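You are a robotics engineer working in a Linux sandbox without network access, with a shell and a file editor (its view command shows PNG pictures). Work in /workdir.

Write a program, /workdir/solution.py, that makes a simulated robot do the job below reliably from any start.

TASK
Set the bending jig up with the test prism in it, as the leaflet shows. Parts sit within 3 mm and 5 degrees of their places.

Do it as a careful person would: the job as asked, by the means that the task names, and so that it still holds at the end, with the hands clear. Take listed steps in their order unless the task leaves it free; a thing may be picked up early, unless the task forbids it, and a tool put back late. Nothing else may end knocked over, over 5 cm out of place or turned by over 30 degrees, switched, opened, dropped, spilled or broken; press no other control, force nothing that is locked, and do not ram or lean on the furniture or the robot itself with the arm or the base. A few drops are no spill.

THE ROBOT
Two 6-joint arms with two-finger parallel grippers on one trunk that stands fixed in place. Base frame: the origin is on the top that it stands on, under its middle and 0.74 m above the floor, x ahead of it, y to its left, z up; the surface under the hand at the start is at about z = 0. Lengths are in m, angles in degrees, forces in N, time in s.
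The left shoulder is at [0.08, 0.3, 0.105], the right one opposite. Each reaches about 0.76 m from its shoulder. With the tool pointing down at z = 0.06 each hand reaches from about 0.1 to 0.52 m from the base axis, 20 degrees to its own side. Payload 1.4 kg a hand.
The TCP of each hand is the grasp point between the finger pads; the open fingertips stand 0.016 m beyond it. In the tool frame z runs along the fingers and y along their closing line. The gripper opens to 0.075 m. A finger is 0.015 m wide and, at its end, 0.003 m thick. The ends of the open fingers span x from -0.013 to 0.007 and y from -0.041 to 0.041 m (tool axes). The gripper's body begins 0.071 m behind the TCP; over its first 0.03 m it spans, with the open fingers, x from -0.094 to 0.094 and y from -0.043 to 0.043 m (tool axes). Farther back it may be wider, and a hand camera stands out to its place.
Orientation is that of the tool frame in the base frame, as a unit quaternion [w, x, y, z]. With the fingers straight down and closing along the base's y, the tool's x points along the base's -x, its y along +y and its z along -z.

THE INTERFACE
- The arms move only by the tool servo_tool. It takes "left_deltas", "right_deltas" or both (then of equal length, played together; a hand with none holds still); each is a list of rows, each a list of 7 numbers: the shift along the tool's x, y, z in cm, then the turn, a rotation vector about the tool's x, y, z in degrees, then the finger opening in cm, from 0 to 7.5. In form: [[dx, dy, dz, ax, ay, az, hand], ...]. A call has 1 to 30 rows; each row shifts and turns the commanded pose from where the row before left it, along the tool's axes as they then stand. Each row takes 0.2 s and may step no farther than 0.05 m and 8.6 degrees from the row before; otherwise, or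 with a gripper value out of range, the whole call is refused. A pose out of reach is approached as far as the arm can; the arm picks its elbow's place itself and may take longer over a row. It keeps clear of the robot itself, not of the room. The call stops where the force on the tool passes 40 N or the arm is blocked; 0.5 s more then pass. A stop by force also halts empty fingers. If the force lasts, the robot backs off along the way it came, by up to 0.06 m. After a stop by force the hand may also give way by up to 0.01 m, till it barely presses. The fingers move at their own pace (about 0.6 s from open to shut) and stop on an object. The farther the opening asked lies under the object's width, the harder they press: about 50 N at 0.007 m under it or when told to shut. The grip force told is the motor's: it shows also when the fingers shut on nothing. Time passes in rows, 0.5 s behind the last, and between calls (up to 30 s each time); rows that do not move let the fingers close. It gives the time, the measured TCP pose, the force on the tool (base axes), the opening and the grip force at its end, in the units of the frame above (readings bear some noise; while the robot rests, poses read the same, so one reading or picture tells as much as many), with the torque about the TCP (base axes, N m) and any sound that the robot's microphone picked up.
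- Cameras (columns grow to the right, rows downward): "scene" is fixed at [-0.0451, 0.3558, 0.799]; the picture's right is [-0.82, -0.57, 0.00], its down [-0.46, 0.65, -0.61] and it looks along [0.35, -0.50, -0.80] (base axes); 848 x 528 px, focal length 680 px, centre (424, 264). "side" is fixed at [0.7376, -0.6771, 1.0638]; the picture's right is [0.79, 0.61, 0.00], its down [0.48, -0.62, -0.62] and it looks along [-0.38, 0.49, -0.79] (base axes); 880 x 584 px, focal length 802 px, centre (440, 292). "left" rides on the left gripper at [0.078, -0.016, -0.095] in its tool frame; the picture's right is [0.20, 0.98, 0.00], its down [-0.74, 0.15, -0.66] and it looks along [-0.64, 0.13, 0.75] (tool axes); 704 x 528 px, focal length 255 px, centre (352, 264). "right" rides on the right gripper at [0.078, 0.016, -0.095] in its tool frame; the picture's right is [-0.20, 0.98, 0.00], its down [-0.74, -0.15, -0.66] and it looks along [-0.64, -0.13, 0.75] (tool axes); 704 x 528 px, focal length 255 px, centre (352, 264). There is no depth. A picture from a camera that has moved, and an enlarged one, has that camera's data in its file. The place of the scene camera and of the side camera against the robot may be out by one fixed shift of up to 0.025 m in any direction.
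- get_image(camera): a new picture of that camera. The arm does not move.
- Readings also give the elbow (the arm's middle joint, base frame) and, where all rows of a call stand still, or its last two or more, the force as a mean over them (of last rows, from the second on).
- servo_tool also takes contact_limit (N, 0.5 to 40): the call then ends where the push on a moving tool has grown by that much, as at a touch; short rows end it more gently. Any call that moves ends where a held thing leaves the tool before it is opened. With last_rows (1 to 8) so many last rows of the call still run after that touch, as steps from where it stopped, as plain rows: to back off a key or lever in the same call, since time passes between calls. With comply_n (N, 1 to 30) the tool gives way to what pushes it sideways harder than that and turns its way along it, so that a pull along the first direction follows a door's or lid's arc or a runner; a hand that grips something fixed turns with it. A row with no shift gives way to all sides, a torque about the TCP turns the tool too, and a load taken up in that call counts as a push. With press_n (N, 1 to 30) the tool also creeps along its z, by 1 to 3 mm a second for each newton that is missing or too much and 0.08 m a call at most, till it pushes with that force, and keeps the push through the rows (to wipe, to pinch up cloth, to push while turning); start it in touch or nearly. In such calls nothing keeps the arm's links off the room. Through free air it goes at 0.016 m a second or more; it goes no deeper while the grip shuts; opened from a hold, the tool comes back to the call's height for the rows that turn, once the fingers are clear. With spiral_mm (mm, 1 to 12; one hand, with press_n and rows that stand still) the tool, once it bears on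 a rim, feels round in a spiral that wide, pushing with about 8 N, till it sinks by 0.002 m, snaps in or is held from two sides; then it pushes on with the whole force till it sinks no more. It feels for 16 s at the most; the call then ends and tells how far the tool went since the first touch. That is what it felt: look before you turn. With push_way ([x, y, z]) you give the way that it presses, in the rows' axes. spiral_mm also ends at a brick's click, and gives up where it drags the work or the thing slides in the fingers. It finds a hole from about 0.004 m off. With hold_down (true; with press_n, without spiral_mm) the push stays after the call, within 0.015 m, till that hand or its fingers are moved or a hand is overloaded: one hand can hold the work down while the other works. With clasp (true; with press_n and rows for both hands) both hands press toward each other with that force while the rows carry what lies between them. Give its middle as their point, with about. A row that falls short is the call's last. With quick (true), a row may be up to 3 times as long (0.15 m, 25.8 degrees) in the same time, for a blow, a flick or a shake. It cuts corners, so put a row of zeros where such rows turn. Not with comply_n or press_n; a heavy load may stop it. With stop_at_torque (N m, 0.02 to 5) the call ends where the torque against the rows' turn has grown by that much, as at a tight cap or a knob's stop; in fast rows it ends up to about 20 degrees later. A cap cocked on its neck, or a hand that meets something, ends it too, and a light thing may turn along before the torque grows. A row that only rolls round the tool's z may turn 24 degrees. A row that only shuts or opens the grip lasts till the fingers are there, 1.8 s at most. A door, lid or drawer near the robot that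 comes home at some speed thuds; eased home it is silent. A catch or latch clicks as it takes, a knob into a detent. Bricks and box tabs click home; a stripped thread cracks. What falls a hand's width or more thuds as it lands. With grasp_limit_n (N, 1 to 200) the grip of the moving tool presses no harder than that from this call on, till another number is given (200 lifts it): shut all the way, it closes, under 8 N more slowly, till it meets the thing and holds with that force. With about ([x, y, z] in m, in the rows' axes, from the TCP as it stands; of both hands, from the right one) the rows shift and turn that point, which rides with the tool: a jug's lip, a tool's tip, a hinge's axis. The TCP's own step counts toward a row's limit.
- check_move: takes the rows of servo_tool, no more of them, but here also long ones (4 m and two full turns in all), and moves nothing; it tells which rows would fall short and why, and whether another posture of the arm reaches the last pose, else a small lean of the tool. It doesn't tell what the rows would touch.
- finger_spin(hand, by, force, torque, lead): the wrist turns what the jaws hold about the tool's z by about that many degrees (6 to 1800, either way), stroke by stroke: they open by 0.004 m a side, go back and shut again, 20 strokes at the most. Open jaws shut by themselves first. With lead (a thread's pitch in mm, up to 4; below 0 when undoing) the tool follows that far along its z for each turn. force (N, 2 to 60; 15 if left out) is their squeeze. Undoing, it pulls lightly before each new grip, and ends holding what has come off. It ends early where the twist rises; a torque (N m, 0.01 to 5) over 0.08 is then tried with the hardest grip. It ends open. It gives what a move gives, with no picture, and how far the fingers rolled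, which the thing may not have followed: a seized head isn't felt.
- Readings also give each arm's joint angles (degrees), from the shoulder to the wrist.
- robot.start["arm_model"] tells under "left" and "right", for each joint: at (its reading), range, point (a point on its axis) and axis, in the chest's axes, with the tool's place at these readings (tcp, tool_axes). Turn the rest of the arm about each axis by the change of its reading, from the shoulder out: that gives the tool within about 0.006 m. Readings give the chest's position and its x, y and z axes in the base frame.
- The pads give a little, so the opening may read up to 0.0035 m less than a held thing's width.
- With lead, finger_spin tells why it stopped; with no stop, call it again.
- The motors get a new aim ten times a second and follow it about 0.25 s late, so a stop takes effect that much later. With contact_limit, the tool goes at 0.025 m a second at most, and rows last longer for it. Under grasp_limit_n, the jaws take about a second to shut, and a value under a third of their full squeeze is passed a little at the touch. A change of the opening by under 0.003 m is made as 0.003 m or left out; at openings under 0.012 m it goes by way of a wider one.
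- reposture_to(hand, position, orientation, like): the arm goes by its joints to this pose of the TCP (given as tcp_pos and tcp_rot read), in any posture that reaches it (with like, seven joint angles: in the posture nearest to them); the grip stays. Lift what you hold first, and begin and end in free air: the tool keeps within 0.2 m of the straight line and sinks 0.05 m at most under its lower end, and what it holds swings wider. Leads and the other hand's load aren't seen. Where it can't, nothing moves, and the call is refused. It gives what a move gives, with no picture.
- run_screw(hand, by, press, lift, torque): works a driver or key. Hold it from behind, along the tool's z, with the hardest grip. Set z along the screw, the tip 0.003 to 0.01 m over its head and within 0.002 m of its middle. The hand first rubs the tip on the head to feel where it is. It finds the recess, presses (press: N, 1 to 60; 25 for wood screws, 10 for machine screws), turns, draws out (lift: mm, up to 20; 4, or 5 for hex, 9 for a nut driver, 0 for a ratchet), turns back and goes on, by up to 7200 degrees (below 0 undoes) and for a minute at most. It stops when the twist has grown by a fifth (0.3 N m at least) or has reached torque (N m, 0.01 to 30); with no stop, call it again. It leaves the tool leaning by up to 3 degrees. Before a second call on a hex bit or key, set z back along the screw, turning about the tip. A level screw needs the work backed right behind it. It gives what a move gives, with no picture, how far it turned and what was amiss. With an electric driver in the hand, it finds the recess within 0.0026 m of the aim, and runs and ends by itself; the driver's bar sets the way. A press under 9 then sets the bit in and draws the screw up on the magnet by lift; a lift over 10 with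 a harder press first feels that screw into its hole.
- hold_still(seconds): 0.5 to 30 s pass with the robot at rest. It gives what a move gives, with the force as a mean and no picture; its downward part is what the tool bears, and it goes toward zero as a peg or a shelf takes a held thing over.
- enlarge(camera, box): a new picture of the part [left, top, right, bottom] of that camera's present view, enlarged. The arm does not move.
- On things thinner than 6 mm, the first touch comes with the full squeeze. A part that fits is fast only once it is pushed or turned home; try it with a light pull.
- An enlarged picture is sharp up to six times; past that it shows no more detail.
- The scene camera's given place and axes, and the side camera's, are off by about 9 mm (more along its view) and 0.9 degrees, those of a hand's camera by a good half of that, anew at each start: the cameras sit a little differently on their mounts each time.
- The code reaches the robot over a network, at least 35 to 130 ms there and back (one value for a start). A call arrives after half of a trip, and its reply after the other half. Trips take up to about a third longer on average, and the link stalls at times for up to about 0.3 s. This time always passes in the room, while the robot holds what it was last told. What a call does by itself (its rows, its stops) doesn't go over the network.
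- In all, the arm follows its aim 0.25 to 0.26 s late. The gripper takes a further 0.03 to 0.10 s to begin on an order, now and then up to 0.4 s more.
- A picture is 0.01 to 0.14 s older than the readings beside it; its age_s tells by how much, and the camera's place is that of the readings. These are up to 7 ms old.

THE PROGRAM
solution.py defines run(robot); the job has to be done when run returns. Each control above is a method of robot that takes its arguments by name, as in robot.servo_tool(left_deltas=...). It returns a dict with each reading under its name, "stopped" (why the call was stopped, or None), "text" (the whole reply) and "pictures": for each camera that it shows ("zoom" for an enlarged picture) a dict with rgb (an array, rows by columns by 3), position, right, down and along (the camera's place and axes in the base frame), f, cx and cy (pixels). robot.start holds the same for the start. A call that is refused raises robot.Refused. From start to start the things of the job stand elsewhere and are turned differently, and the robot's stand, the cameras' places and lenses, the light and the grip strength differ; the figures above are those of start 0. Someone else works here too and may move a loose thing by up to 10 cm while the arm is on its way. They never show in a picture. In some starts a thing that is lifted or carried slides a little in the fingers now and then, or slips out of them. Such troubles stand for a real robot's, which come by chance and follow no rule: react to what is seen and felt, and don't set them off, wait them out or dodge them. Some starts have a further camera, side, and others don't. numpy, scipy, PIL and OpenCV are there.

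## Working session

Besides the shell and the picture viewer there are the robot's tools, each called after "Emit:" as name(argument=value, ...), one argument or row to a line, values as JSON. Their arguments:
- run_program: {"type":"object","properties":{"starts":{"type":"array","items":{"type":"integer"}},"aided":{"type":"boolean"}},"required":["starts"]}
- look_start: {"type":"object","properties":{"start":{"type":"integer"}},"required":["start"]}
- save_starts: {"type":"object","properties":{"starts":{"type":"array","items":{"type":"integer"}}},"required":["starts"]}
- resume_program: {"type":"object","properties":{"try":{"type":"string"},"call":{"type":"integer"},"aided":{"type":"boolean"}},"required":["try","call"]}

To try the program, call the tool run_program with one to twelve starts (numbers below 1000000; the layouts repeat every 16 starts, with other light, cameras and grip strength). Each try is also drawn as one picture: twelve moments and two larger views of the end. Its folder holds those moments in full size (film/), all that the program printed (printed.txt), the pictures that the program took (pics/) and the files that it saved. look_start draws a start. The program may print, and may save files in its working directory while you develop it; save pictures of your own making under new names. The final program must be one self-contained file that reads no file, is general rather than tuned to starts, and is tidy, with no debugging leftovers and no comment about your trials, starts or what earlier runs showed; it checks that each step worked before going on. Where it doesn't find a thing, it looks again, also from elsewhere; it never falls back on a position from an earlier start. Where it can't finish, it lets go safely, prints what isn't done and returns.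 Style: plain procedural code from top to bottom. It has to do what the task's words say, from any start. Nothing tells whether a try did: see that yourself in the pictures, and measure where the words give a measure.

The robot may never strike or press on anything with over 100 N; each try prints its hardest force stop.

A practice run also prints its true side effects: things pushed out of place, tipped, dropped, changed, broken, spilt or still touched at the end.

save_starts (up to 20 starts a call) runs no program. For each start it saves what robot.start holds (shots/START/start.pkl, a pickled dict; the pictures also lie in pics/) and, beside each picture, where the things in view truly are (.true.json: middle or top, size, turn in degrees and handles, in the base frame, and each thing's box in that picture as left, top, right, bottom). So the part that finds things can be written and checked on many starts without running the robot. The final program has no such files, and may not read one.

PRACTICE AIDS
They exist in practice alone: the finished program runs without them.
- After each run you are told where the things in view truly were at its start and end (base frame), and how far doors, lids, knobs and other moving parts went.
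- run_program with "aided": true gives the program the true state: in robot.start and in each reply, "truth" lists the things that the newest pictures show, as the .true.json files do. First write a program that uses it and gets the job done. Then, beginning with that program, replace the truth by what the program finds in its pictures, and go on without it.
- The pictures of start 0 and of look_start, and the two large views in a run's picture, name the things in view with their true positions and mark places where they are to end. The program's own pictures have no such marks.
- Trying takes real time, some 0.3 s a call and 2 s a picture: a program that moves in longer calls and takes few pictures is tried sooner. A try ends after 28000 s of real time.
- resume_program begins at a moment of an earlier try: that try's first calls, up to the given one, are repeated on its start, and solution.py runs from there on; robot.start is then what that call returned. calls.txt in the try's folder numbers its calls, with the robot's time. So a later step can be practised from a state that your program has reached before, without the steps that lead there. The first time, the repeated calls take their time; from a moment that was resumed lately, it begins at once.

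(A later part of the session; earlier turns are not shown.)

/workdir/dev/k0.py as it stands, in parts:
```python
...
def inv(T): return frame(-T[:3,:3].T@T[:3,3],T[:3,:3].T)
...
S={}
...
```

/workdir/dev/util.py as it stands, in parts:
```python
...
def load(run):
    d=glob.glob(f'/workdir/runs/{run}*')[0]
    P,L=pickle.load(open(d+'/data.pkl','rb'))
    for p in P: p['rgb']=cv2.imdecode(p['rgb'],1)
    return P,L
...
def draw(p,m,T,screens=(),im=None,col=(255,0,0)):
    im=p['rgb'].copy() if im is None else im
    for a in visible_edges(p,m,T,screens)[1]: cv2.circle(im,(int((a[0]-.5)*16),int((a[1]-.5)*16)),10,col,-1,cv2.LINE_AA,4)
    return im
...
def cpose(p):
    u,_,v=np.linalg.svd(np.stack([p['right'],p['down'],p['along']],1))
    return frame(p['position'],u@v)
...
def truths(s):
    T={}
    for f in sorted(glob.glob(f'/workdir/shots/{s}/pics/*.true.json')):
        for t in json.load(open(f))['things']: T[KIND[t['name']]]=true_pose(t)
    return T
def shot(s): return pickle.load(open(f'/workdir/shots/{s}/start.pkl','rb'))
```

View /tmp/a.png

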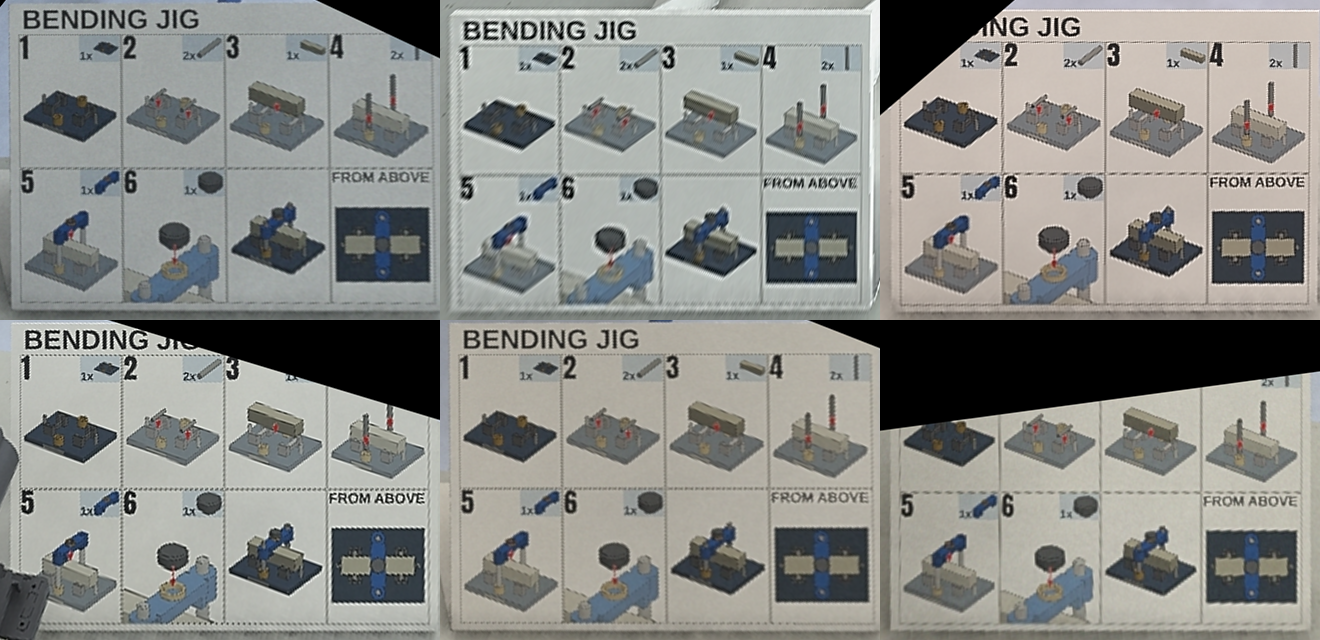

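```bash
cd /workdir; cp -r src dev/src_old; cat > src/1_geometry.py <<'E'
"""Sets the bending jig up as its leaflet shows: rollers, prism, columns, crosshead, pressure pad.

Every part is found by fitting a model of its edges to the pictures. The hand cameras measure the
held part and its seat in the same picture, so the errors of the soft arms drop out.
"""
from functools import lru_cache
from itertools import product

import cv2
import numpy as np
from scipy.spatial import ConvexHull
from scipy.spatial.transform import Rotation

MM = 0.001
DEG = np.pi / 180
HANDS = ("left", "right")
UP = np.array([0.0, 0.0, 1.0])


# ---------------------------------------------------------------- frames

def turn(vector):
    return cv2.Rodrigues(np.array(vector, float))[0]


def turn_vector(R):
    return Rotation.from_matrix(R).as_rotvec()


def about(axis, angle):
    """Rotation about the x, y or z axis (0, 1, 2), in radians."""
    i, j = (axis + 1) % 3, (axis + 2) % 3
    R = np.eye(3)
    R[i, i] = R[j, j] = np.cos(angle)
    R[j, i] = np.sin(angle)
    R[i, j] = -R[j, i]
    return R


def frame(position=(0, 0, 0), R=None):
    T = np.eye(4)
    T[:3, 3] = position
    if R is not None:
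        T[:3, :3] = R
    return T


def shifted(x, y, z):
    """A shift given in mm."""
    return frame((x * MM, y * MM, z * MM))


def spun(axis, degrees):
    return frame(R=about(axis, degrees * DEG))


def inverse(T):
    return frame(-T[:3, :3].T @ T[:3, 3], T[:3, :3].T)


def moved(T, points):
    return np.asarray(points) @ T[:3, :3].T + T[:3, 3]


def raised(T, height):
    return frame((0, 0, height)) @ T


def blend(A, B, share):
    R = A[:3, :3] @ turn(share * turn_vector(A[:3, :3].T @ B[:3, :3]))
    return frame(A[:3, 3] + share * (B[:3, 3] - A[:3, 3]), R)


def gap(A, B):
    """Distance and angle between two poses."""
    return np.linalg.norm(A[:3, 3] - B[:3, 3]), np.arccos(np.clip(((A[:3, :3] * B[:3, :3]).sum() - 1) / 2, -1, 1))


def twist(A, B, pivot):
    """The shift of a pivot and the turn that lead from pose A to pose B, along A's axes."""
    step = inverse(A) @ B
    return np.concatenate([moved(step, pivot) - pivot, turn_vector(step[:3, :3])])


def twisted(A, change, pivot):
    return A @ frame(pivot + change[:3], turn(change[3:])) @ frame(-pivot)


def unit(v):
    return v / max(np.linalg.norm(v), 1e-12)


def swing(a, b):
    """The least rotation that takes direction a to direction b."""
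    axis = np.cross(a, b)
    return turn(unit(axis) * np.arctan2(np.linalg.norm(axis), a @ b))


# ---------------------------------------------------------------- arm kinematics
# Joints, alike for both arms: pan, shoulder, elbow, wrist pitch, wrist yaw, roll.

UPPER_ARM, FOREARM, WRIST_LINK, ELBOW_BEND = 0.264, 0.2522, 0.074, 13.76 * DEG
WRIST_TO_TCP = np.array([0.044, 0.0, 0.1663])
ROOT = {"left": np.array([0.06, 0.3, 0.105]), "right": np.array([0.06, -0.3, 0.105])}
LOWEST = np.array([-140, -80, 20, -86, -85, -116]) * DEG
HIGHEST = np.array([140, 112, 168, 86.5, 85, 116]) * DEG
DOWN = np.diag([-1.0, 1.0, -1.0])


def tool_pose(hand, q):
    pan = about(2, q[0])
    slope = q[1] + q[2] - ELBOW_BEND
    out = 0.02 + UPPER_ARM * np.sin(q[1]) + FOREARM * np.sin(slope)
    up = UPPER_ARM * np.cos(q[1]) + FOREARM * np.cos(slope)
    link = pan @ about(1, q[1] + q[2] + q[3])
    R = link @ about(0, q[4]) @ about(2, q[5])
    return frame(ROOT[hand] + pan @ [out, 0, up] + link[:, 2] * WRIST_LINK + R @ WRIST_TO_TCP, R)


def joints_for(hand, T):
    """Joint angles for a tool pose; out of reach, the elbow's angle falls below its range."""
    w = T[:3, 3] - T[:3, :3] @ WRIST_TO_TCP - ROOT[hand]
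    pan = np.arctan2(w[1], w[0])
    M = about(2, -pan) @ T[:3, :3]
    pitch = np.arctan2(M[0, 2], M[2, 2]) % (2 * np.pi)
    out = np.hypot(w[0], w[1]) - 0.02 - WRIST_LINK * np.sin(pitch)
    up = w[2] - WRIST_LINK * np.cos(pitch)
    cosine = (out ** 2 + up ** 2 - UPPER_ARM ** 2 - FOREARM ** 2) / (2 * UPPER_ARM * FOREARM)
    bend = np.arccos(min(max(cosine, -1), 1))
    shoulder = np.arctan2(out, up) - np.arctan2(FOREARM * np.sin(bend), UPPER_ARM + FOREARM * np.cos(bend))
    elbow = bend + ELBOW_BEND
    return np.array([pan, shoulder, elbow, pitch - shoulder - elbow,
                     -np.arctan2(M[1, 2], np.hypot(M[0, 2], M[2, 2])), np.arctan2(M[1, 0], M[1, 1])])


def joint_room(q):
    return min((q - LOWEST).min(), (HIGHEST - q).min())


E
cat > src/2_models.py <<'E'
# ---------------------------------------------------------------- models (measures in mm)
# A model has edges and coloured spots to be matched with pictures, and convex solids that hide
# things and are in the way.

# Lightness and blueness against the table's, each with its tolerance.
COLOURS = {"table": (-0.05, 0.2, 0.0, 0.07), "slate": (-0.45, 0.22, 0.22, 0.09), "grey": (-0.45, 0.22, 0.11, 0.08),
           "stone": (0.12, 0.16, -0.03, 0.06), "blue": (-0.35, 0.35, 0.85, 0.3), "brass": (-0.35, 0.4, -0.45, 0.22),
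           "print": (-0.65, 0.3, 0.25, 0.2), "steel": (-0.25, 0.45, 0.06, 0.1)}


def convex(points):
    points = np.asarray(points, float)
    middle = (points.min(0) + points.max(0)) / 2
    return {"planes": np.unique(ConvexHull(points).equations.round(6), axis=0), "middle": middle,
            "radius": np.linalg.norm(points - middle, axis=1).max(), "corners": points}


def empty_model():
    return {"lines": [], "rings": [], "flanks": [], "solids": [], "spots": [], "colours": []}


def rectangle(x0, x1, y0, y1, z):
    return [(x0, y0, z), (x1, y0, z), (x1, y1, z), (x0, y1, z)]


def circle(count):
    angles = np.arange(count) * 2 * np.pi / count
    return np.stack([np.cos(angles), np.sin(angles), 0 * angles], 1)


def add_loft(model, loops, faint=()):
    """A solid through some loops of corners; the faint loops give no edges."""
    loops = [np.array(loop, float) * MM for loop in loops]
    for k, loop in enumerate(loops):
        if k not in faint:
            model["lines"] += zip(loop, np.roll(loop, 1, axis=0))
    for lower, upper in zip(loops, loops[1:]):
        model["lines"] += zip(lower, upper)
    model["solids"].append(convex(np.vstack(loops)))


def add_box(model, x0, x1, y0, y1, z0, z1, faint=()):
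    add_loft(model, [rectangle(x0, x1, y0, y1, z0), rectangle(x0, x1, y0, y1, z1)], faint)


def add_turned(model, x, y, profile, bore=None, faint=()):
    """A round solid from (radius, height) pairs, with the mouth of a bore in its top."""
    profile = np.array(profile, float) * MM
    foot = np.array([x, y, 0]) * MM
    model["rings"] += [(foot + z * UP, r) for k, (r, z) in enumerate(profile) if k not in faint]
    if bore:
        model["rings"].append((foot + profile[-1, 1] * UP, bore * MM))
    model["flanks"] += [(foot, lower, upper) for lower, upper in zip(profile, profile[1:])]
    model["solids"].append(convex(np.vstack([foot + z * UP + r * circle(16) for r, z in profile])))


def add_hull(model, points):
    """A solid that gives no edges."""
    model["solids"].append(convex(np.array(points, float) * MM))


def add_spots(model, colour, points):
    for point in points:
        model["spots"].append(np.array(point, float) * MM)
        model["colours"].append(list(COLOURS).index(colour))


def along(a, b, step):
    """Points along a line, and its direction at each."""
    count = int(np.linalg.norm(b - a) / step + 0.45)
    return a + np.outer((np.arange(count) + 0.5) / max(count, 1), b - a), np.tile(unit(b - a), (count, 1))


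def probes(solid, step):
    """A solid's corners, and points along its edges."""
    hull = ConvexHull(solid["corners"])
    points = [hull.points[hull.vertices]]
    for face, (corners, neighbours) in enumerate(zip(hull.simplices, hull.neighbors)):
        for k, other in enumerate(neighbours):
            if other > face and hull.equations[face, :3] @ hull.equations[other, :3] < 0.999:
                points.append(along(*hull.points[np.delete(corners, k)], step)[0])
    return np.vstack(points)


def finished(model, step, probe_step=8):
    pieces = [(np.zeros((0, 3)),) * 2] + [along(a, b, step * MM) for a, b in model["lines"]]
    for centre, radius in model["rings"]:
        spokes = circle(int(9 * radius / (step * MM)))
        pieces.append((centre + radius * spokes, np.cross(UP, spokes)))
    solids = model["solids"]
    corners = np.vstack([solid["corners"] for solid in solids])
    model.update(points=np.vstack([p for p, _ in pieces]), tangents=np.vstack([t for _, t in pieces]),
                 spots=np.array(model["spots"]), colours=np.array(model["colours"]), step=step * MM,
                 corners=corners[ConvexHull(corners).vertices], low=corners.min(0), high=corners.max(0),
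                 middle=(corners.min(0) + corners.max(0)) / 2, radius=np.linalg.norm(np.ptp(corners, axis=0)) / 2,
                 probes=np.vstack([probes(solid, probe_step * MM) for solid in solids]),
                 planes=np.vstack([solid["planes"] for solid in solids]),
                 first_planes=np.cumsum([0] + [len(solid["planes"]) for solid in solids[:-1]]))
    return model


def base_model():
    model = empty_model()
    add_box(model, -99.5, 99.5, -79.5, 79.5, 2.5, 17.5)
    for s in (1, -1):
        add_turned(model, 0, 58 * s, [(13.95, 18), (13.95, 40)], bore=8.7)
        add_spots(model, "brass", 11.5 * circle(6) + (0, 58 * s, 40))
        add_turned(model, 86.5 * s, 0, [(5, 18), (5, 48.5), (1.5, 52)], faint=[0])
        x = 50 * s
        add_box(model, x - 3.9, x + 3.9, -33, 33, 18, 29.8, faint=[0])
        for t in (1, -1):
            add_loft(model, [rectangle(x - 14, x + 14, t * inner, t * 39, z)
                             for inner, z in ((33, 18), (33, 44.5), (35.5, 48))], faint=[1])
            for k in (1, -1):
                add_loft(model, [rectangle(x + k * side, x + k * 14, t * inner, t * 33, z)
                                 for side, inner, z in ((5.5, 21.5, 18), (5.5, 21.5, 44.5), (8, 24.5, 48))], faint=[1])
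    add_spots(model, "slate", product((-88, -55, 55, 88), (-68, 68), [18]))
    add_spots(model, "slate", product((-88, 88), (-35, 35), [18]))
    return finished(model, 2)


def board_model():
    model = empty_model()
    add_box(model, -104.6, 104.6, -59.7, 59.7, 0.3, 7.6)
    for s in (1, -1):
        add_turned(model, -60, 35 * s, [(12.95, 8), (12.95, 32)], bore=8.5)
        for x in (20, 75):
            for k in (1, -1):
                add_box(model, x + 6 * k, x + 8.9 * k, 23.1 * s, 28.9 * s, 8, 21.8)
    for x in (20, 75):
        add_hull(model, rectangle(x - 4, x + 4, -30, 30, 8) + rectangle(x - 4, x + 4, -30, 30, 16))
    add_spots(model, "grey", product((-95, -20, 47, 95), (-50, 0, 50), [8]))
    add_spots(model, "table", [*product((-70, 0, 70), (-78, 78), [0]), (-123, 0, 0), (123, 0, 0)])
    return finished(model, 2)


def rod_model(radius, length, chamfer):
    model = empty_model()
    half = length / 2
    add_turned(model, 0, 0, [(radius - chamfer, -half), (radius, chamfer - half),
                             (radius, half - chamfer), (radius - chamfer, half)])
    add_spots(model, "steel", [(0, 0, k * half / 4) for k in range(-3, 4)])
    return finished(model, 1.2, 15)


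def prism_model():
    model = empty_model()
    add_box(model, -80, 80, -19.8, 19.8, -19.8, 19.8)
    add_spots(model, "stone", product((-70, -35, 0, 35, 70), (-10, 10), [20]))
    return finished(model, 2)


def crosshead_model():
    model = empty_model()
    add_box(model, -45.7, 45.7, -15.5, 15.5, 16, 31.8)
    add_turned(model, 0, 0, [(14.5, 32), (14.5, 39)], bore=11.1)
    for s in (1, -1):
        add_turned(model, 58 * s, 0, [(15.45, 0.1), (15.45, 32)], bore=7.25)
        add_box(model, 34.2 * s, 41.9 * s, -15.6, 15.6, 0, 16, faint=[1])
    add_spots(model, "blue", [*product((-42, -28, 28, 42), (-9, 9), [30]), (-69, 0, 30), (69, 0, 30)])
    return finished(model, 1.5)


def pad_model():
    model = empty_model()
    add_turned(model, 0, 0, [(17, 8.5), (17, 19.5), (14.5, 22)])
    add_turned(model, 0, 0, [(8, 0), (9.2, 1.5), (9.2, 8.5)], faint=[1, 2])
    add_spots(model, "grey", 9 * circle(8) + (0, 0, 20))
    add_spots(model, "table", 36 * circle(8) + (0, 0, 12))
    return finished(model, 1)


def leaflet_model():
    model = empty_model()
    face = frame((0, -96.5, 4), about(0, 60 * DEG))
    add_loft(model, [moved(face, rectangle(-210, 210, 0, 300, z)) for z in (-4, 0)], faint=[0])
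    add_loft(model, [moved(face, rectangle(107, 198, 27, 100, z)) for z in (-1, 0.1)], faint=[0])
    add_hull(model, rectangle(-210, 210, -90, 96, 0) + rectangle(-150, 150, 0, 40, 150))
    dark = [(118, 38), (185, 38), (118, 88), (185, 88), (-170, 183), (-130, 180), (25, 55), (75, 50)]
    blank = [(20, 282), (90, 282), (170, 282), (-150, 148), (-50, 146), (50, 120), (-130, 225), (50, 18)]
    add_spots(model, "print", moved(face, [(u, v, 0.2) for u, v in dark]))
    add_spots(model, "stone", moved(face, [(u, v, 0.2) for u, v in blank]))
    return finished(model, 4, 20)


def stand_model():
    """The mast and the arms' feet."""
    model = empty_model()
    for x, y, radius, height in ((0, 0, 60, 500), (60, 300, 55, 170), (60, -300, 55, 170)):
        add_hull(model, np.vstack([radius * circle(10) + (x, y, z) for z in (0, height)]))
    return finished(model, 4, 25)


def add_fingers(model, opening):
    for s in (1, -1):
        front, back, outer, heel, knee = [(np.array(line) + [0, opening / 2, 0]) * [1, s, 1] for line in (
            [(7.1, 0.05, 15.5), (7.25, 0.05, 1.7), (7.2, 3.35, -52)],
            [(-3.8, 0.05, 15.5), (-16.3, 0.05, 1.7), (-31.5, 1.1, -15), (-46.7, 2.1, -32), (-55, 2.7, -41.5)],
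            [(6.9, 2.8, 15.9), (7.1, 7.65, -11.7), (7, 23.7, -50)],
            [(7, 29, -62), (7, 4, -62), (7, 29, -72), (7, 4, -72), (-80, 4, -70), (-80, 25, -70)],
            [(7.2, 0.9, -11.7), (-28.5, 0.9, -11.7), (-28.5, 6, -11.7)])]
        for line in (front, back, outer, np.array([front[0], back[0]]), np.array([front[0], outer[0]])):
            model["lines"] += zip(line * MM, line[1:] * MM)
        add_hull(model, np.vstack([front[:2], back[:2], outer[:2], knee, back[0] + [0, 2.7 * s, 0]]))
        add_hull(model, np.vstack([knee, outer[1:], front[2], back[2:], heel]))


@lru_cache(64)
def finger_model(opening):
    """What a hand's camera sees of that hand, in the tool frame."""
    model = empty_model()
    add_fingers(model, opening)
    add_hull(model, rectangle(-90, -2, -50, 50, -68) + rectangle(-90, -2, -50, 50, -150))
    return finished(model, 1, 50)


@lru_cache(64)
def hand_model(opening):
    """The room that fingers, body, camera and wrist take up, in the tool frame."""
    model = empty_model()
    add_fingers(model, opening)
    add_hull(model, rectangle(-94, 94, -45, 45, -71) + rectangle(-94, 98, -50, 50, -125))
    add_hull(model, np.vstack([95 * circle(8) + (-44, 0, z) for z in (-125, -215)]))
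    return finished(model, 20, 10)


MODELS = {"base": base_model(), "board": board_model(), "roller": rod_model(5, 64, 0.8),
          "column": rod_model(7, 110, 2.1), "prism": prism_model(), "crosshead": crosshead_model(),
          "pad": pad_model(), "leaflet": leaflet_model(), "stand": stand_model()}


E
cat > src/3_fit.py <<'E'
# ---------------------------------------------------------------- fitting models to pictures
# Poses in this section are in the camera's frame; screens are (model, pose) pairs that may hide things.

def pixels(picture, points):
    depth = np.maximum(points[..., 2], 1e-4)
    return np.stack([picture["cx"] + picture["f"] * points[..., 0] / depth,
                     picture["cy"] + picture["f"] * points[..., 1] / depth], -1)


def tones(picture, blur):
    if blur not in picture:
        picture[blur] = cv2.GaussianBlur(np.log(picture["rgb"].astype(np.float32) + 25), (0, 0), blur)
    return picture[blur]


def outline(model, eye):
    """Points and tangents of the fixed edges, and of the round parts' contours as seen from the eye."""
    pieces = [(model["points"], model["tangents"])]
    for foot, (r0, z0), (r1, z1) in model["flanks"]:
        e = eye - foot
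        cosine = (r0 + (r1 - r0) / (z1 - z0) * (e[2] - z0)) / max(np.hypot(e[0], e[1]), 1e-9)
        if abs(cosine) < 1:
            for s in (1, -1):
                spoke = about(2, np.arctan2(e[1], e[0]) + s * np.arccos(cosine))[:, 0]
                pieces.append(along(foot + r0 * spoke + z0 * UP, foot + r1 * spoke + z1 * UP, model["step"]))
    return np.vstack([p for p, _ in pieces]), np.vstack([t for _, t in pieces])


def hidden(model, eye, points, grow):
    """Which points lie behind or inside the model's solids, grown by so much."""
    covered = np.zeros(len(points), bool)
    rays = points - eye
    lengths = (rays * rays).sum(1)
    for solid in model["solids"]:
        towards = solid["middle"] - eye
        reach = rays @ towards
        share = np.clip(reach / lengths, 0, 1)
        near = ~covered & (towards @ towards - share * (2 * reach - share * lengths) < (solid["radius"] + abs(grow)) ** 2)
        if near.any():
            normals, offsets = solid["planes"][:, :3], solid["planes"][:, 3] - grow
            a, b = normals @ eye + offsets, points[near] @ normals.T + offsets
            cut = a / np.where(np.abs(a - b) < 1e-12, 1e-12, a - b)
            enter = np.where(a > 0, np.where(b > 0, 2, cut), 0).max(1)
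            covered[near] = enter < np.where((a <= 0) & (b > 0), cut, 1).min(1)
    return covered


def in_view(picture, points, screens):
    """Which points the picture shows."""
    spots = pixels(picture, points)
    rows, columns = picture["rgb"].shape[:2]
    shown = (points[:, 2] > 0.03) & (spots > 3).all(1) & (spots < [columns - 3, rows - 3]).all(1)
    for model, pose in screens:
        back = inverse(pose)
        shown[shown] = ~hidden(model, back[:3, 3], moved(back, points[shown]), 0.4 * MM)
    return shown


def own_edges(picture, model, pose, most=None):
    """The edge points that the model doesn't hide itself, and the edge's normal in the picture at each."""
    eye = inverse(pose)[:3, 3]
    points, tangents = outline(model, eye)
    if most and len(points) > most:
        some = np.linspace(0, len(points) - 1, most).astype(int)
        points, tangents = points[some], tangents[some]
    shown = ~hidden(model, eye, points, -0.2 * MM)
    points, tangents = points[shown], tangents[shown]
    seen = moved(pose, points)
    runs = (pixels(picture, moved(pose, points + 1e-4 * tangents)) - pixels(picture, seen)) / 1e-4
    lengths = np.linalg.norm(runs, axis=1)
    keep = (seen[:, 2] > 0.01) & (lengths * seen[:, 2] > 0.2 * picture["f"])
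    return points[keep], runs[keep, ::-1] * [-1, 1] / lengths[keep, None]


def visible_edges(picture, model, pose, screens):
    points, normals = own_edges(picture, model, pose)
    shown = in_view(picture, moved(pose, points), screens)
    return points[shown], normals[shown], shown.sum() / max(len(shown), 1)


def edges_across(picture, spots, normals, reach):
    """Offsets and strengths (0 to 1) of the strongest steps in colour along each normal."""
    blur = 0.8 if reach <= 8 else 1.3 if reach <= 20 else 2.2
    step = 0.7 * blur
    offsets = np.arange(-int(reach / step) - 3, int(reach / step) + 4) * step
    profile = 0
    for side in (-2 * blur, 0, 2 * blur):
        at = (spots + side * normals[:, ::-1] * [1, -1])[:, None] + normals[:, None] * offsets[None, :, None]
        at = (at - 0.5).astype(np.float32)
        profile = profile + cv2.remap(tones(picture, blur), at[..., 0], at[..., 1], cv2.INTER_LINEAR,
                                      borderMode=cv2.BORDER_REPLICATE) / 3
    slope = np.linalg.norm(profile[:, 2:] - profile[:, :-2], axis=2)
    a, b, c = slope[:, :-2], slope[:, 1:-1], slope[:, 2:]
    peaks = np.where((b > a) & (b >= c), b, 0)
    places = offsets[2:-2] + 0.5 * step * (a - c) / np.minimum(a - 2 * b + c, -1e-6)
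    best = np.argsort(-peaks, axis=1)[:, :4]
    peaks = np.take_along_axis(peaks, best, 1)
    return np.where(peaks > 0, np.take_along_axis(places, best, 1), 0), peaks ** 2 / (peaks ** 2 + 0.06 ** 2)


def fit(picture, model, expected, doubt, screens, start, spreads):
    """Moves the model from a start pose till its edges lie on those of the picture.

    `doubt` is the covariance of the expected pose, as a twist about the model's middle; `spreads` are
    the search widths in mm. Gives the pose and its covariance, the share of the edges that are in
    view, and as a score the share of these that was found.
    """
    pivot, pose, stiffness = model["middle"], start, np.linalg.inv(doubt)
    for spread in spreads:
        points, normals, share = visible_edges(picture, model, pose, screens)
        if len(points) < 12:
            return {"pose": start, "doubt": doubt, "share": 0.0, "score": 0.0}
        spots = pixels(picture, moved(pose, points))
        scale = MM * picture["f"] / np.median(moved(pose, points)[:, 2])
        width = max(spread * scale, 0.7)
        offsets, strengths = edges_across(picture, spots, normals, 2.5 * width + 1)
        for narrowing in (1, 1, 1, 0.7, 0.7):
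            seen = moved(pose, points)
            misses = offsets - ((pixels(picture, seen) - spots) * normals).sum(1)[:, None]
            likely = strengths * np.exp(-0.5 * (misses / (narrowing * width)) ** 2)
            weights = likely.sum(1) / (likely.sum(1) + 0.25) * np.sqrt(likely.max(1)) / (8 * width ** 2)
            across = np.column_stack([normals, -(normals * seen[:, :2]).sum(1) / seen[:, 2]])
            across = across * picture["f"] / seen[:, 2:] @ pose[:3, :3]
            rows = np.hstack([across, np.cross(points - pivot, across)])
            firmness = stiffness + (rows.T * weights) @ rows
            pull = (rows.T * weights) @ ((likely * misses).sum(1) / (likely.sum(1) + 1e-9))
            pose = twisted(pose, np.linalg.solve(firmness, pull - stiffness @ twist(expected, pose, pivot)), pivot)
    found = (strengths * np.exp(-0.5 * (misses / max(0.5 * scale, 1.0)) ** 2)).max(1)
    return {"pose": pose, "doubt": np.linalg.inv(firmness), "share": share, "score": found.mean()}


# ---------------------------------------------------------------- searching pictures

EDGE_WAYS = 8


def table_grid(picture, camera, screens, step):
    """For a grid of pixels: where their rays meet the table, and whether a screen is in between."""
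    rows, columns = picture["rgb"].shape[:2]
    u, v = np.meshgrid(np.arange(step / 2, columns, step), np.arange(step / 2, rows, step))
    rays = np.stack([(u - picture["cx"]) / picture["f"], (v - picture["cy"]) / picture["f"], 1 + 0 * u], -1)
    ends = (rays * (camera[2, 3] / np.maximum(-rays @ camera[2, :3], 0.05))[..., None]).reshape(-1, 3)
    return moved(camera, ends).reshape(rays.shape), in_view(picture, ends, screens).reshape(u.shape)


def colour_maps(picture, camera, screens):
    """How well each pixel matches each of COLOURS."""
    if "colours" not in picture:
        places, shown = table_grid(picture, camera, screens, 8)
        shown &= (np.abs(places[..., 0] - 0.35) < 0.35) & (np.abs(places[..., 1]) < 0.55)
        samples = tones(picture, 0.8)[4::8, 4::8][:shown.shape[0], :shown.shape[1]]
        samples = samples[shown] if shown.sum() > 20 else samples.reshape(-1, 3)
        samples = samples[samples.sum(1) >= np.percentile(samples.sum(1), 55)]
        tint = tones(picture, 0.8) - np.median(samples, 0)
        light, blue = tint.mean(2), tint[..., 2] - tint[..., 0]
        picture["colours"] = np.array([np.exp(-0.5 * (((light - l) / dl) ** 2 + ((blue - b) / db) ** 2))
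                                       for l, dl, b, db in COLOURS.values()])
    return picture["colours"]


def colour_match(picture, model, pose, screens):
    """How well the picture's colours agree with the model's spots; colour_maps must have been made."""
    seen = moved(pose, model["spots"])
    shown = in_view(picture, seen, screens)
    columns, rows = pixels(picture, seen[shown]).astype(int).T
    return (picture["colours"][model["colours"][shown], rows, columns].sum() + 0.4) / (shown.sum() + 1)


def answer_maps(picture, camera, screens, shrink):
    """Shrunken maps, side by side, of the edges in each direction and of each colour."""
    def small(image):
        return cv2.resize(image, None, fx=1 / shrink, fy=1 / shrink, interpolation=cv2.INTER_AREA)

    image = small(tones(picture, 0.8))
    gx, gy = cv2.Sobel(image, -1, 1, 0) / 4, cv2.Sobel(image, -1, 0, 1) / 4
    power = (gx * gx + gy * gy).sum(2)
    way = np.arctan2(2 * (gx * gy).sum(2), (gx * gx - gy * gy).sum(2)) / 2
    edges = np.array([power / (power + 0.15 ** 2) * np.cos(way - k * np.pi / EDGE_WAYS) ** 6 for k in range(EDGE_WAYS)])
    edges = np.array([cv2.GaussianBlur(cv2.dilate(e, np.ones((3, 3))), (0, 0), 0.9) for e in edges.astype(np.float32)])
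    edges = 1.5 * (edges - 0.6 * edges.mean(0))
    maps = np.concatenate([edges, [small(c) for c in colour_maps(picture, camera, screens)]])
    shown = cv2.resize(table_grid(picture, camera, screens, 8)[1].astype(np.float32), image.shape[1::-1])
    return np.hstack(maps * shown + 0.2 * (1 - shown)), image.shape[1]


def search(picture, camera, screens, model, rests, centre, reach, step):
    """The most promising poses, in the world, of a model that is shifted about from any of the rests.

    The rests are poses at the origin; the model is tried every `step` within `reach` (x, y) of `centre`.
    """
    back, maps, found = inverse(camera), {}, []
    size = min(0.45 * np.linalg.norm(camera[:3, 3] - centre), 60 * step)
    counts = np.ceil(2 * np.array(reach) / size).astype(int)
    halves = np.array(reach) / counts
    shifts = np.array(list(product(*[np.linspace(-h, h, int(2 * h / step) + 2) for h in halves], [0])))
    offsets = (shifts @ back[:3, :3].T).astype(np.float32)
    for i, j in product(*map(range, counts)):
        tile = centre + np.append(halves * (2 * np.array([i, j]) + 1) - reach, 0)
        if not in_view(picture, moved(back, tile + shifts[::7]), []).any():
            continue
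        shrink = 1.4 ** max(0, round(np.log(0.45 * step * picture["f"] / max(moved(back, tile)[2], 0.08)) / np.log(1.4)))
        if shrink not in maps:
            maps[shrink] = answer_maps(picture, camera, screens, shrink)
        answers, width = maps[shrink]
        for rest in rests:
            pose = back @ frame(tile) @ rest
            points, normals = own_edges(picture, model, pose, 220)
            if len(points) < 12:
                continue
            ways = np.round(np.arctan2(normals[:, 1], normals[:, 0]) / np.pi * EDGE_WAYS) % EDGE_WAYS
            channels = np.concatenate([ways, EDGE_WAYS + model["colours"]]).astype(np.float32)
            seen = moved(pose, np.vstack([points, model["spots"]])).astype(np.float32)
            zoom = np.float32(picture["f"] / shrink) / np.maximum(seen[:, 2:] + offsets[:, 2], 0.02)
            u = np.clip((seen[:, :1] + offsets[:, 0]) * zoom + np.float32(picture["cx"] / shrink - 0.5), 0, width - 1)
            v = (seen[:, 1:2] + offsets[:, 1]) * zoom + np.float32(picture["cy"] / shrink - 0.5)
            values = cv2.remap(answers, u + channels[:, None] * width, v, cv2.INTER_NEAREST, borderMode=cv2.BORDER_REPLICATE)
            scores = values[:len(points)].mean(0) * (0.25 + values[len(points):].mean(0))
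            found.append((scores.max(), frame(tile + shifts[scores.argmax()]) @ rest))
    best = []
    for _, pose in sorted(found, key=lambda entry: -entry[0]):
        if len(best) < 4 and all(gap(pose, other)[0] > 3 * step or gap(pose, other)[1] > 20 * DEG for other in best):
            best.append(pose)
    return best


E
python3 - <<'E'
import re
s=open('/workdir/dev/util.py').read()
s=s.replace("for a in visible_edges(p,m,T,screens)[1]:","for a in pixels(p,moved(T,visible_edges(p,m,T,screens)[0])):")
open('/workdir/dev/util.py','w').write(s)
E
cat > /tmp/d.py <<'E'
exec(open('dev/util.py').read())
import time,sys
REG=pickle.load(open('dev/reg.pkl','rb'))
Y={'base':np.arange(0,180,6),'board':np.arange(0,360,6),'prism':np.arange(0,180,6),'crosshead':np.arange(0,180,7.5),'pad':[0],'leaflet':np.arange(-130,-50,4)}
ST={'base':5,'board':5,'prism':4,'crosshead':4,'pad':3,'leaflet':9}
for s in map(int,sys.argv[1:]):
    T=truths(s); S=shot(s)
    for cam in('scene','side'):
        p=S['pictures'][cam]; C=cpose(p); B=inverse(C); out=''
        k=max(('base','board'),key=lambda k:REG[s,cam,k][1]); d=REG[s,cam,k][0][:3,3]-T[k][:3,3]
        for k in Y:
            if k not in T: continue
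            t=time.time(); m=MODELS[k]
            c=search(p,C,[],m,[spun(2,y)@shifted(0,0,20*(k=='prism')) for y in Y[k]],np.array([.65 if k=='leaflet' else .36,0,0]),(.2,.3) if k=='leaflet' else (.3,.55),ST[k]*MM)
            R=[]
            for P in c:
                r=fit(p,m,B@P,np.diag(np.array([.01,.01,.012,.015,.015,.1])**2),[],B@P,(4,2.5,1.5,1)); r['c']=colour_match(p,m,r['pose'],[])
                e=inverse(C)@frame(d)@T[k]; r['ok']=np.linalg.norm(pixels(p,e[:3,3])-pixels(p,r['pose'][:3,3]))<12 and (k!='board' or gap(e,r['pose'])[1]<.3); R.append(r)
            good=max([r for r in R if r['ok']],key=lambda r:r['score']*r['c'],default=None); bad=max([r for r in R if not r['ok']],key=lambda r:r['score']*r['c'],default=None)
            f=lambda r:'--,--' if r is None else '%02d,%02d'%(r['score']*100,r['c']*100)
            out+=f' {k[:3]} {f(good)}/{f(bad)} {time.time()-t:.1f}'
        print(s,cam[:2],out,flush=True)
E
(python3 /tmp/d.py 0 1 2 3 4 5 6 7 > /tmp/d0.txt 2>&1 &  python3 /tmp/d.py 8 9 10 11 12 13 14 15 > /tmp/d1.txt 2>&1; wait); cat /tmp/d0.txt /tmp/d1.txt
```

```text
0 sc  bas 71,88/29,44 2.1 boa 74,69/52,63 3.4 pri 81,92/32,77 2.2 cro 59,81/31,35 2.0 pad 49,69/56,51 0.7 lea 63,81/27,43 0.2
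0 si  bas 42,51/25,32 2.3 boa 71,81/47,80 3.8 pri 81,92/52,64 2.3 cro 74,89/34,33 2.1 pad 85,86/45,64 0.6 lea 88,81/28,55 0.3
1 sc  bas 61,63/27,28 2.2 boa 78,78/60,70 3.6 pri 85,93/50,79 2.3 cro 56,49/--,-- 2.2 pad 79,83/54,69 0.5 lea 50,67/42,50 0.3
1 si  bas 76,84/34,26 2.0 boa 74,77/53,76 3.2 pri 73,65/42,71 2.5 cro 82,91/42,16 2.2 pad 86,76/56,65 0.7 lea 62,52/51,47 0.2
2 sc  bas 76,71/--,-- 1.7 boa 77,59/51,59 2.8 pri 77,54/42,68 1.9 cro 73,89/41,48 2.0 pad 83,49/53,55 0.7 lea --,--/78,29 0.2
2 si  bas 60,60/32,41 2.3 boa 74,56/57,58 3.6 pri 79,75/33,72 2.0 cro 45,15/41,20 2.0 pad --,--/52,61 0.5 lea 51,64/33,59 0.3
3 sc  bas 60,65/29,33 2.2 boa 76,47/60,40 3.2 pri 77,82/56,70 2.1 cro 78,89/37,57 2.1 pad 80,92/52,66 0.6 lea 75,79/56,55 0.2
3 si  bas 78,87/--,-- 2.4 boa 75,66/54,61 3.7 pri --,--/51,63 2.1 cro 73,81/--,-- 1.9 pad --,--/52,71 0.5 lea 80,76/33,43 0.4
4 sc  bas 76,78/29,37 2.0 boa 69,79/51,73 3.1 pri 77,90/52,80 2.2 cro 77,91/29,41 2.1 pad 67,60/53,72 0.5 lea 66,15/31,30 0.2
4 si  bas 34,23/25,14 2.5 boa 77,74/59,74 4.0 pri --,--/36,76 2.2 cro 79,90/34,26 2.2 pad 76,76/47,66 0.6 lea 56,75/27,47 0.4
5 sc  bas 76,60/--,-- 1.9 boa 74,56/58,52 3.5 pri 69,78/62,80 2.0 cro 69,73/46,34 2.0 pad 83,80/63,71 0.6 lea 58,67/37,24 0.3
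5 si  bas 71,68/32,19 2.0 boa 63,77/43,76 3.7 pri 68,91/48,64 2.2 cro 70,89/46,51 2.4 pad 81,75/44,70 0.6 lea 71,57/54,36 0.2
6 sc  bas 74,86/35,23 2.3 boa 69,77/43,75 3.9 pri 45,81/37,66 2.3 cro 70,92/36,41 2.5 pad 74,67/59,51 0.5 lea 61,64/25,49 0.2
6 si  bas 79,77/--,-- 2.1 boa 67,83/46,76 3.2 pri 72,53/61,51 2.0 cro 79,89/38,13 2.0 pad 82,84/42,76 0.5 lea 66,74/33,47 0.3
7 sc  bas 59,49/40,25 1.9 boa 76,44/64,45 3.2 pri 79,90/44,80 1.8 cro 75,74/43,37 1.8 pad 79,60/73,49 0.4 lea 78,64/53,44 0.4
7 si  bas 59,48/25,38 2.5 boa 76,83/52,87 4.0 pri 75,68/--,-- 2.6 cro 66,78/35,51 2.7 pad 73,55/45,79 0.7 lea 42,29/28,38 0.4
8 sc  bas 75,80/33,38 2.5 boa 64,76/51,75 3.8 pri --,--/41,78 1.8 cro 73,86/36,38 2.1 pad 75,82/63,55 0.5 lea 71,59/59,30 0.2
8 si  bas 42,22/33,19 2.2 boa 81,78/60,72 3.7 pri 43,59/41,74 2.1 cro 79,74/46,34 1.9 pad 75,72/54,65 0.5 lea 74,80/38,44 0.3
9 sc  bas 63,80/--,-- 2.3 boa 63,85/43,90 3.1 pri 60,79/41,59 1.7 cro 61,86/--,-- 2.1 pad 70,75/43,58 0.5
9 si  bas 55,62/43,25 2.1 boa 45,68/37,72 2.9 pri 78,75/43,78 1.5 cro 66,91/37,43 1.6 pad 82,67/52,61 0.5
10 sc  bas 75,84/--,-- 2.4 boa 74,74/54,65 3.7 pri 82,92/65,75 2.2 cro 74,90/33,39 2.3 pad 77,93/53,38 0.5 lea 70,79/33,56 0.3
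10 si  bas 76,88/28,38 2.1 boa 65,73/53,72 3.5 pri 71,91/63,56 2.4 cro 74,90/30,29 2.2 pad --,--/62,60 0.6 lea 56,67/33,41 0.2
11 sc  bas 73,82/36,29 2.0 boa 73,79/54,74 3.2 pri 70,73/54,77 1.6 cro 76,87/33,16 1.8 pad 82,57/54,65 0.5 lea --,--/70,32 0.2
11 si  bas 30,47/33,11 2.3 boa 79,77/57,71 3.4 pri 78,89/43,66 2.2 cro 77,88/39,39 2.0 pad 76,77/47,66 0.5 lea 66,62/37,61 0.3
12 sc  bas 77,67/--,-- 2.1 boa 80,84/57,81 3.4 pri 65,70/42,71 2.2 cro 80,87/--,-- 2.2 pad 89,37/60,60 0.7 lea --,--/68,32 0.2
12 si  bas 73,88/26,44 2.0 boa 64,87/44,86 3.1 pri 79,88/54,50 2.0 cro 73,90/35,16 2.1 pad 75,63/54,45 0.6 lea 84,79/28,37 0.2
13 sc  bas 75,79/--,-- 2.4 boa 69,81/49,76 3.4 pri --,--/70,61 2.2 cro 76,90/40,36 2.3 pad 78,79/57,53 0.5 lea 69,35/64,61 0.2
13 si  bas 80,76/27,42 1.9 boa 74,95/49,90 3.2 pri 81,60/58,46 2.3 cro 81,88/37,36 2.3 pad 77,75/65,40 0.5 lea 64,75/38,44 0.3
14 sc  bas 39,35/35,21 2.0 boa 66,86/50,87 3.4 pri 73,70/39,59 2.1 cro 60,80/34,39 2.0 pad 85,62/59,74 0.5 lea 64,62/30,53 0.5
14 si  bas 59,69/33,37 2.1 boa 63,81/45,82 3.5 pri 66,80/43,30 2.0 cro 50,47/35,33 1.7 pad 81,57/45,78 0.6 lea 47,56/30,43 0.4
15 sc  bas 77,79/37,25 1.8 boa 78,92/55,86 2.7 pri 74,93/45,83 2.2 cro 77,80/36,34 2.3 pad 86,86/46,68 0.5 lea 65,47/45,46 0.2
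15 si  bas 48,45/31,25 2.2 boa 71,92/56,89 3.1 pri --,--/42,58 2.1 cro 42,28/44,35 2.3 pad 82,81/50,82 1.1 lea 49,64/29,44 0.4
```

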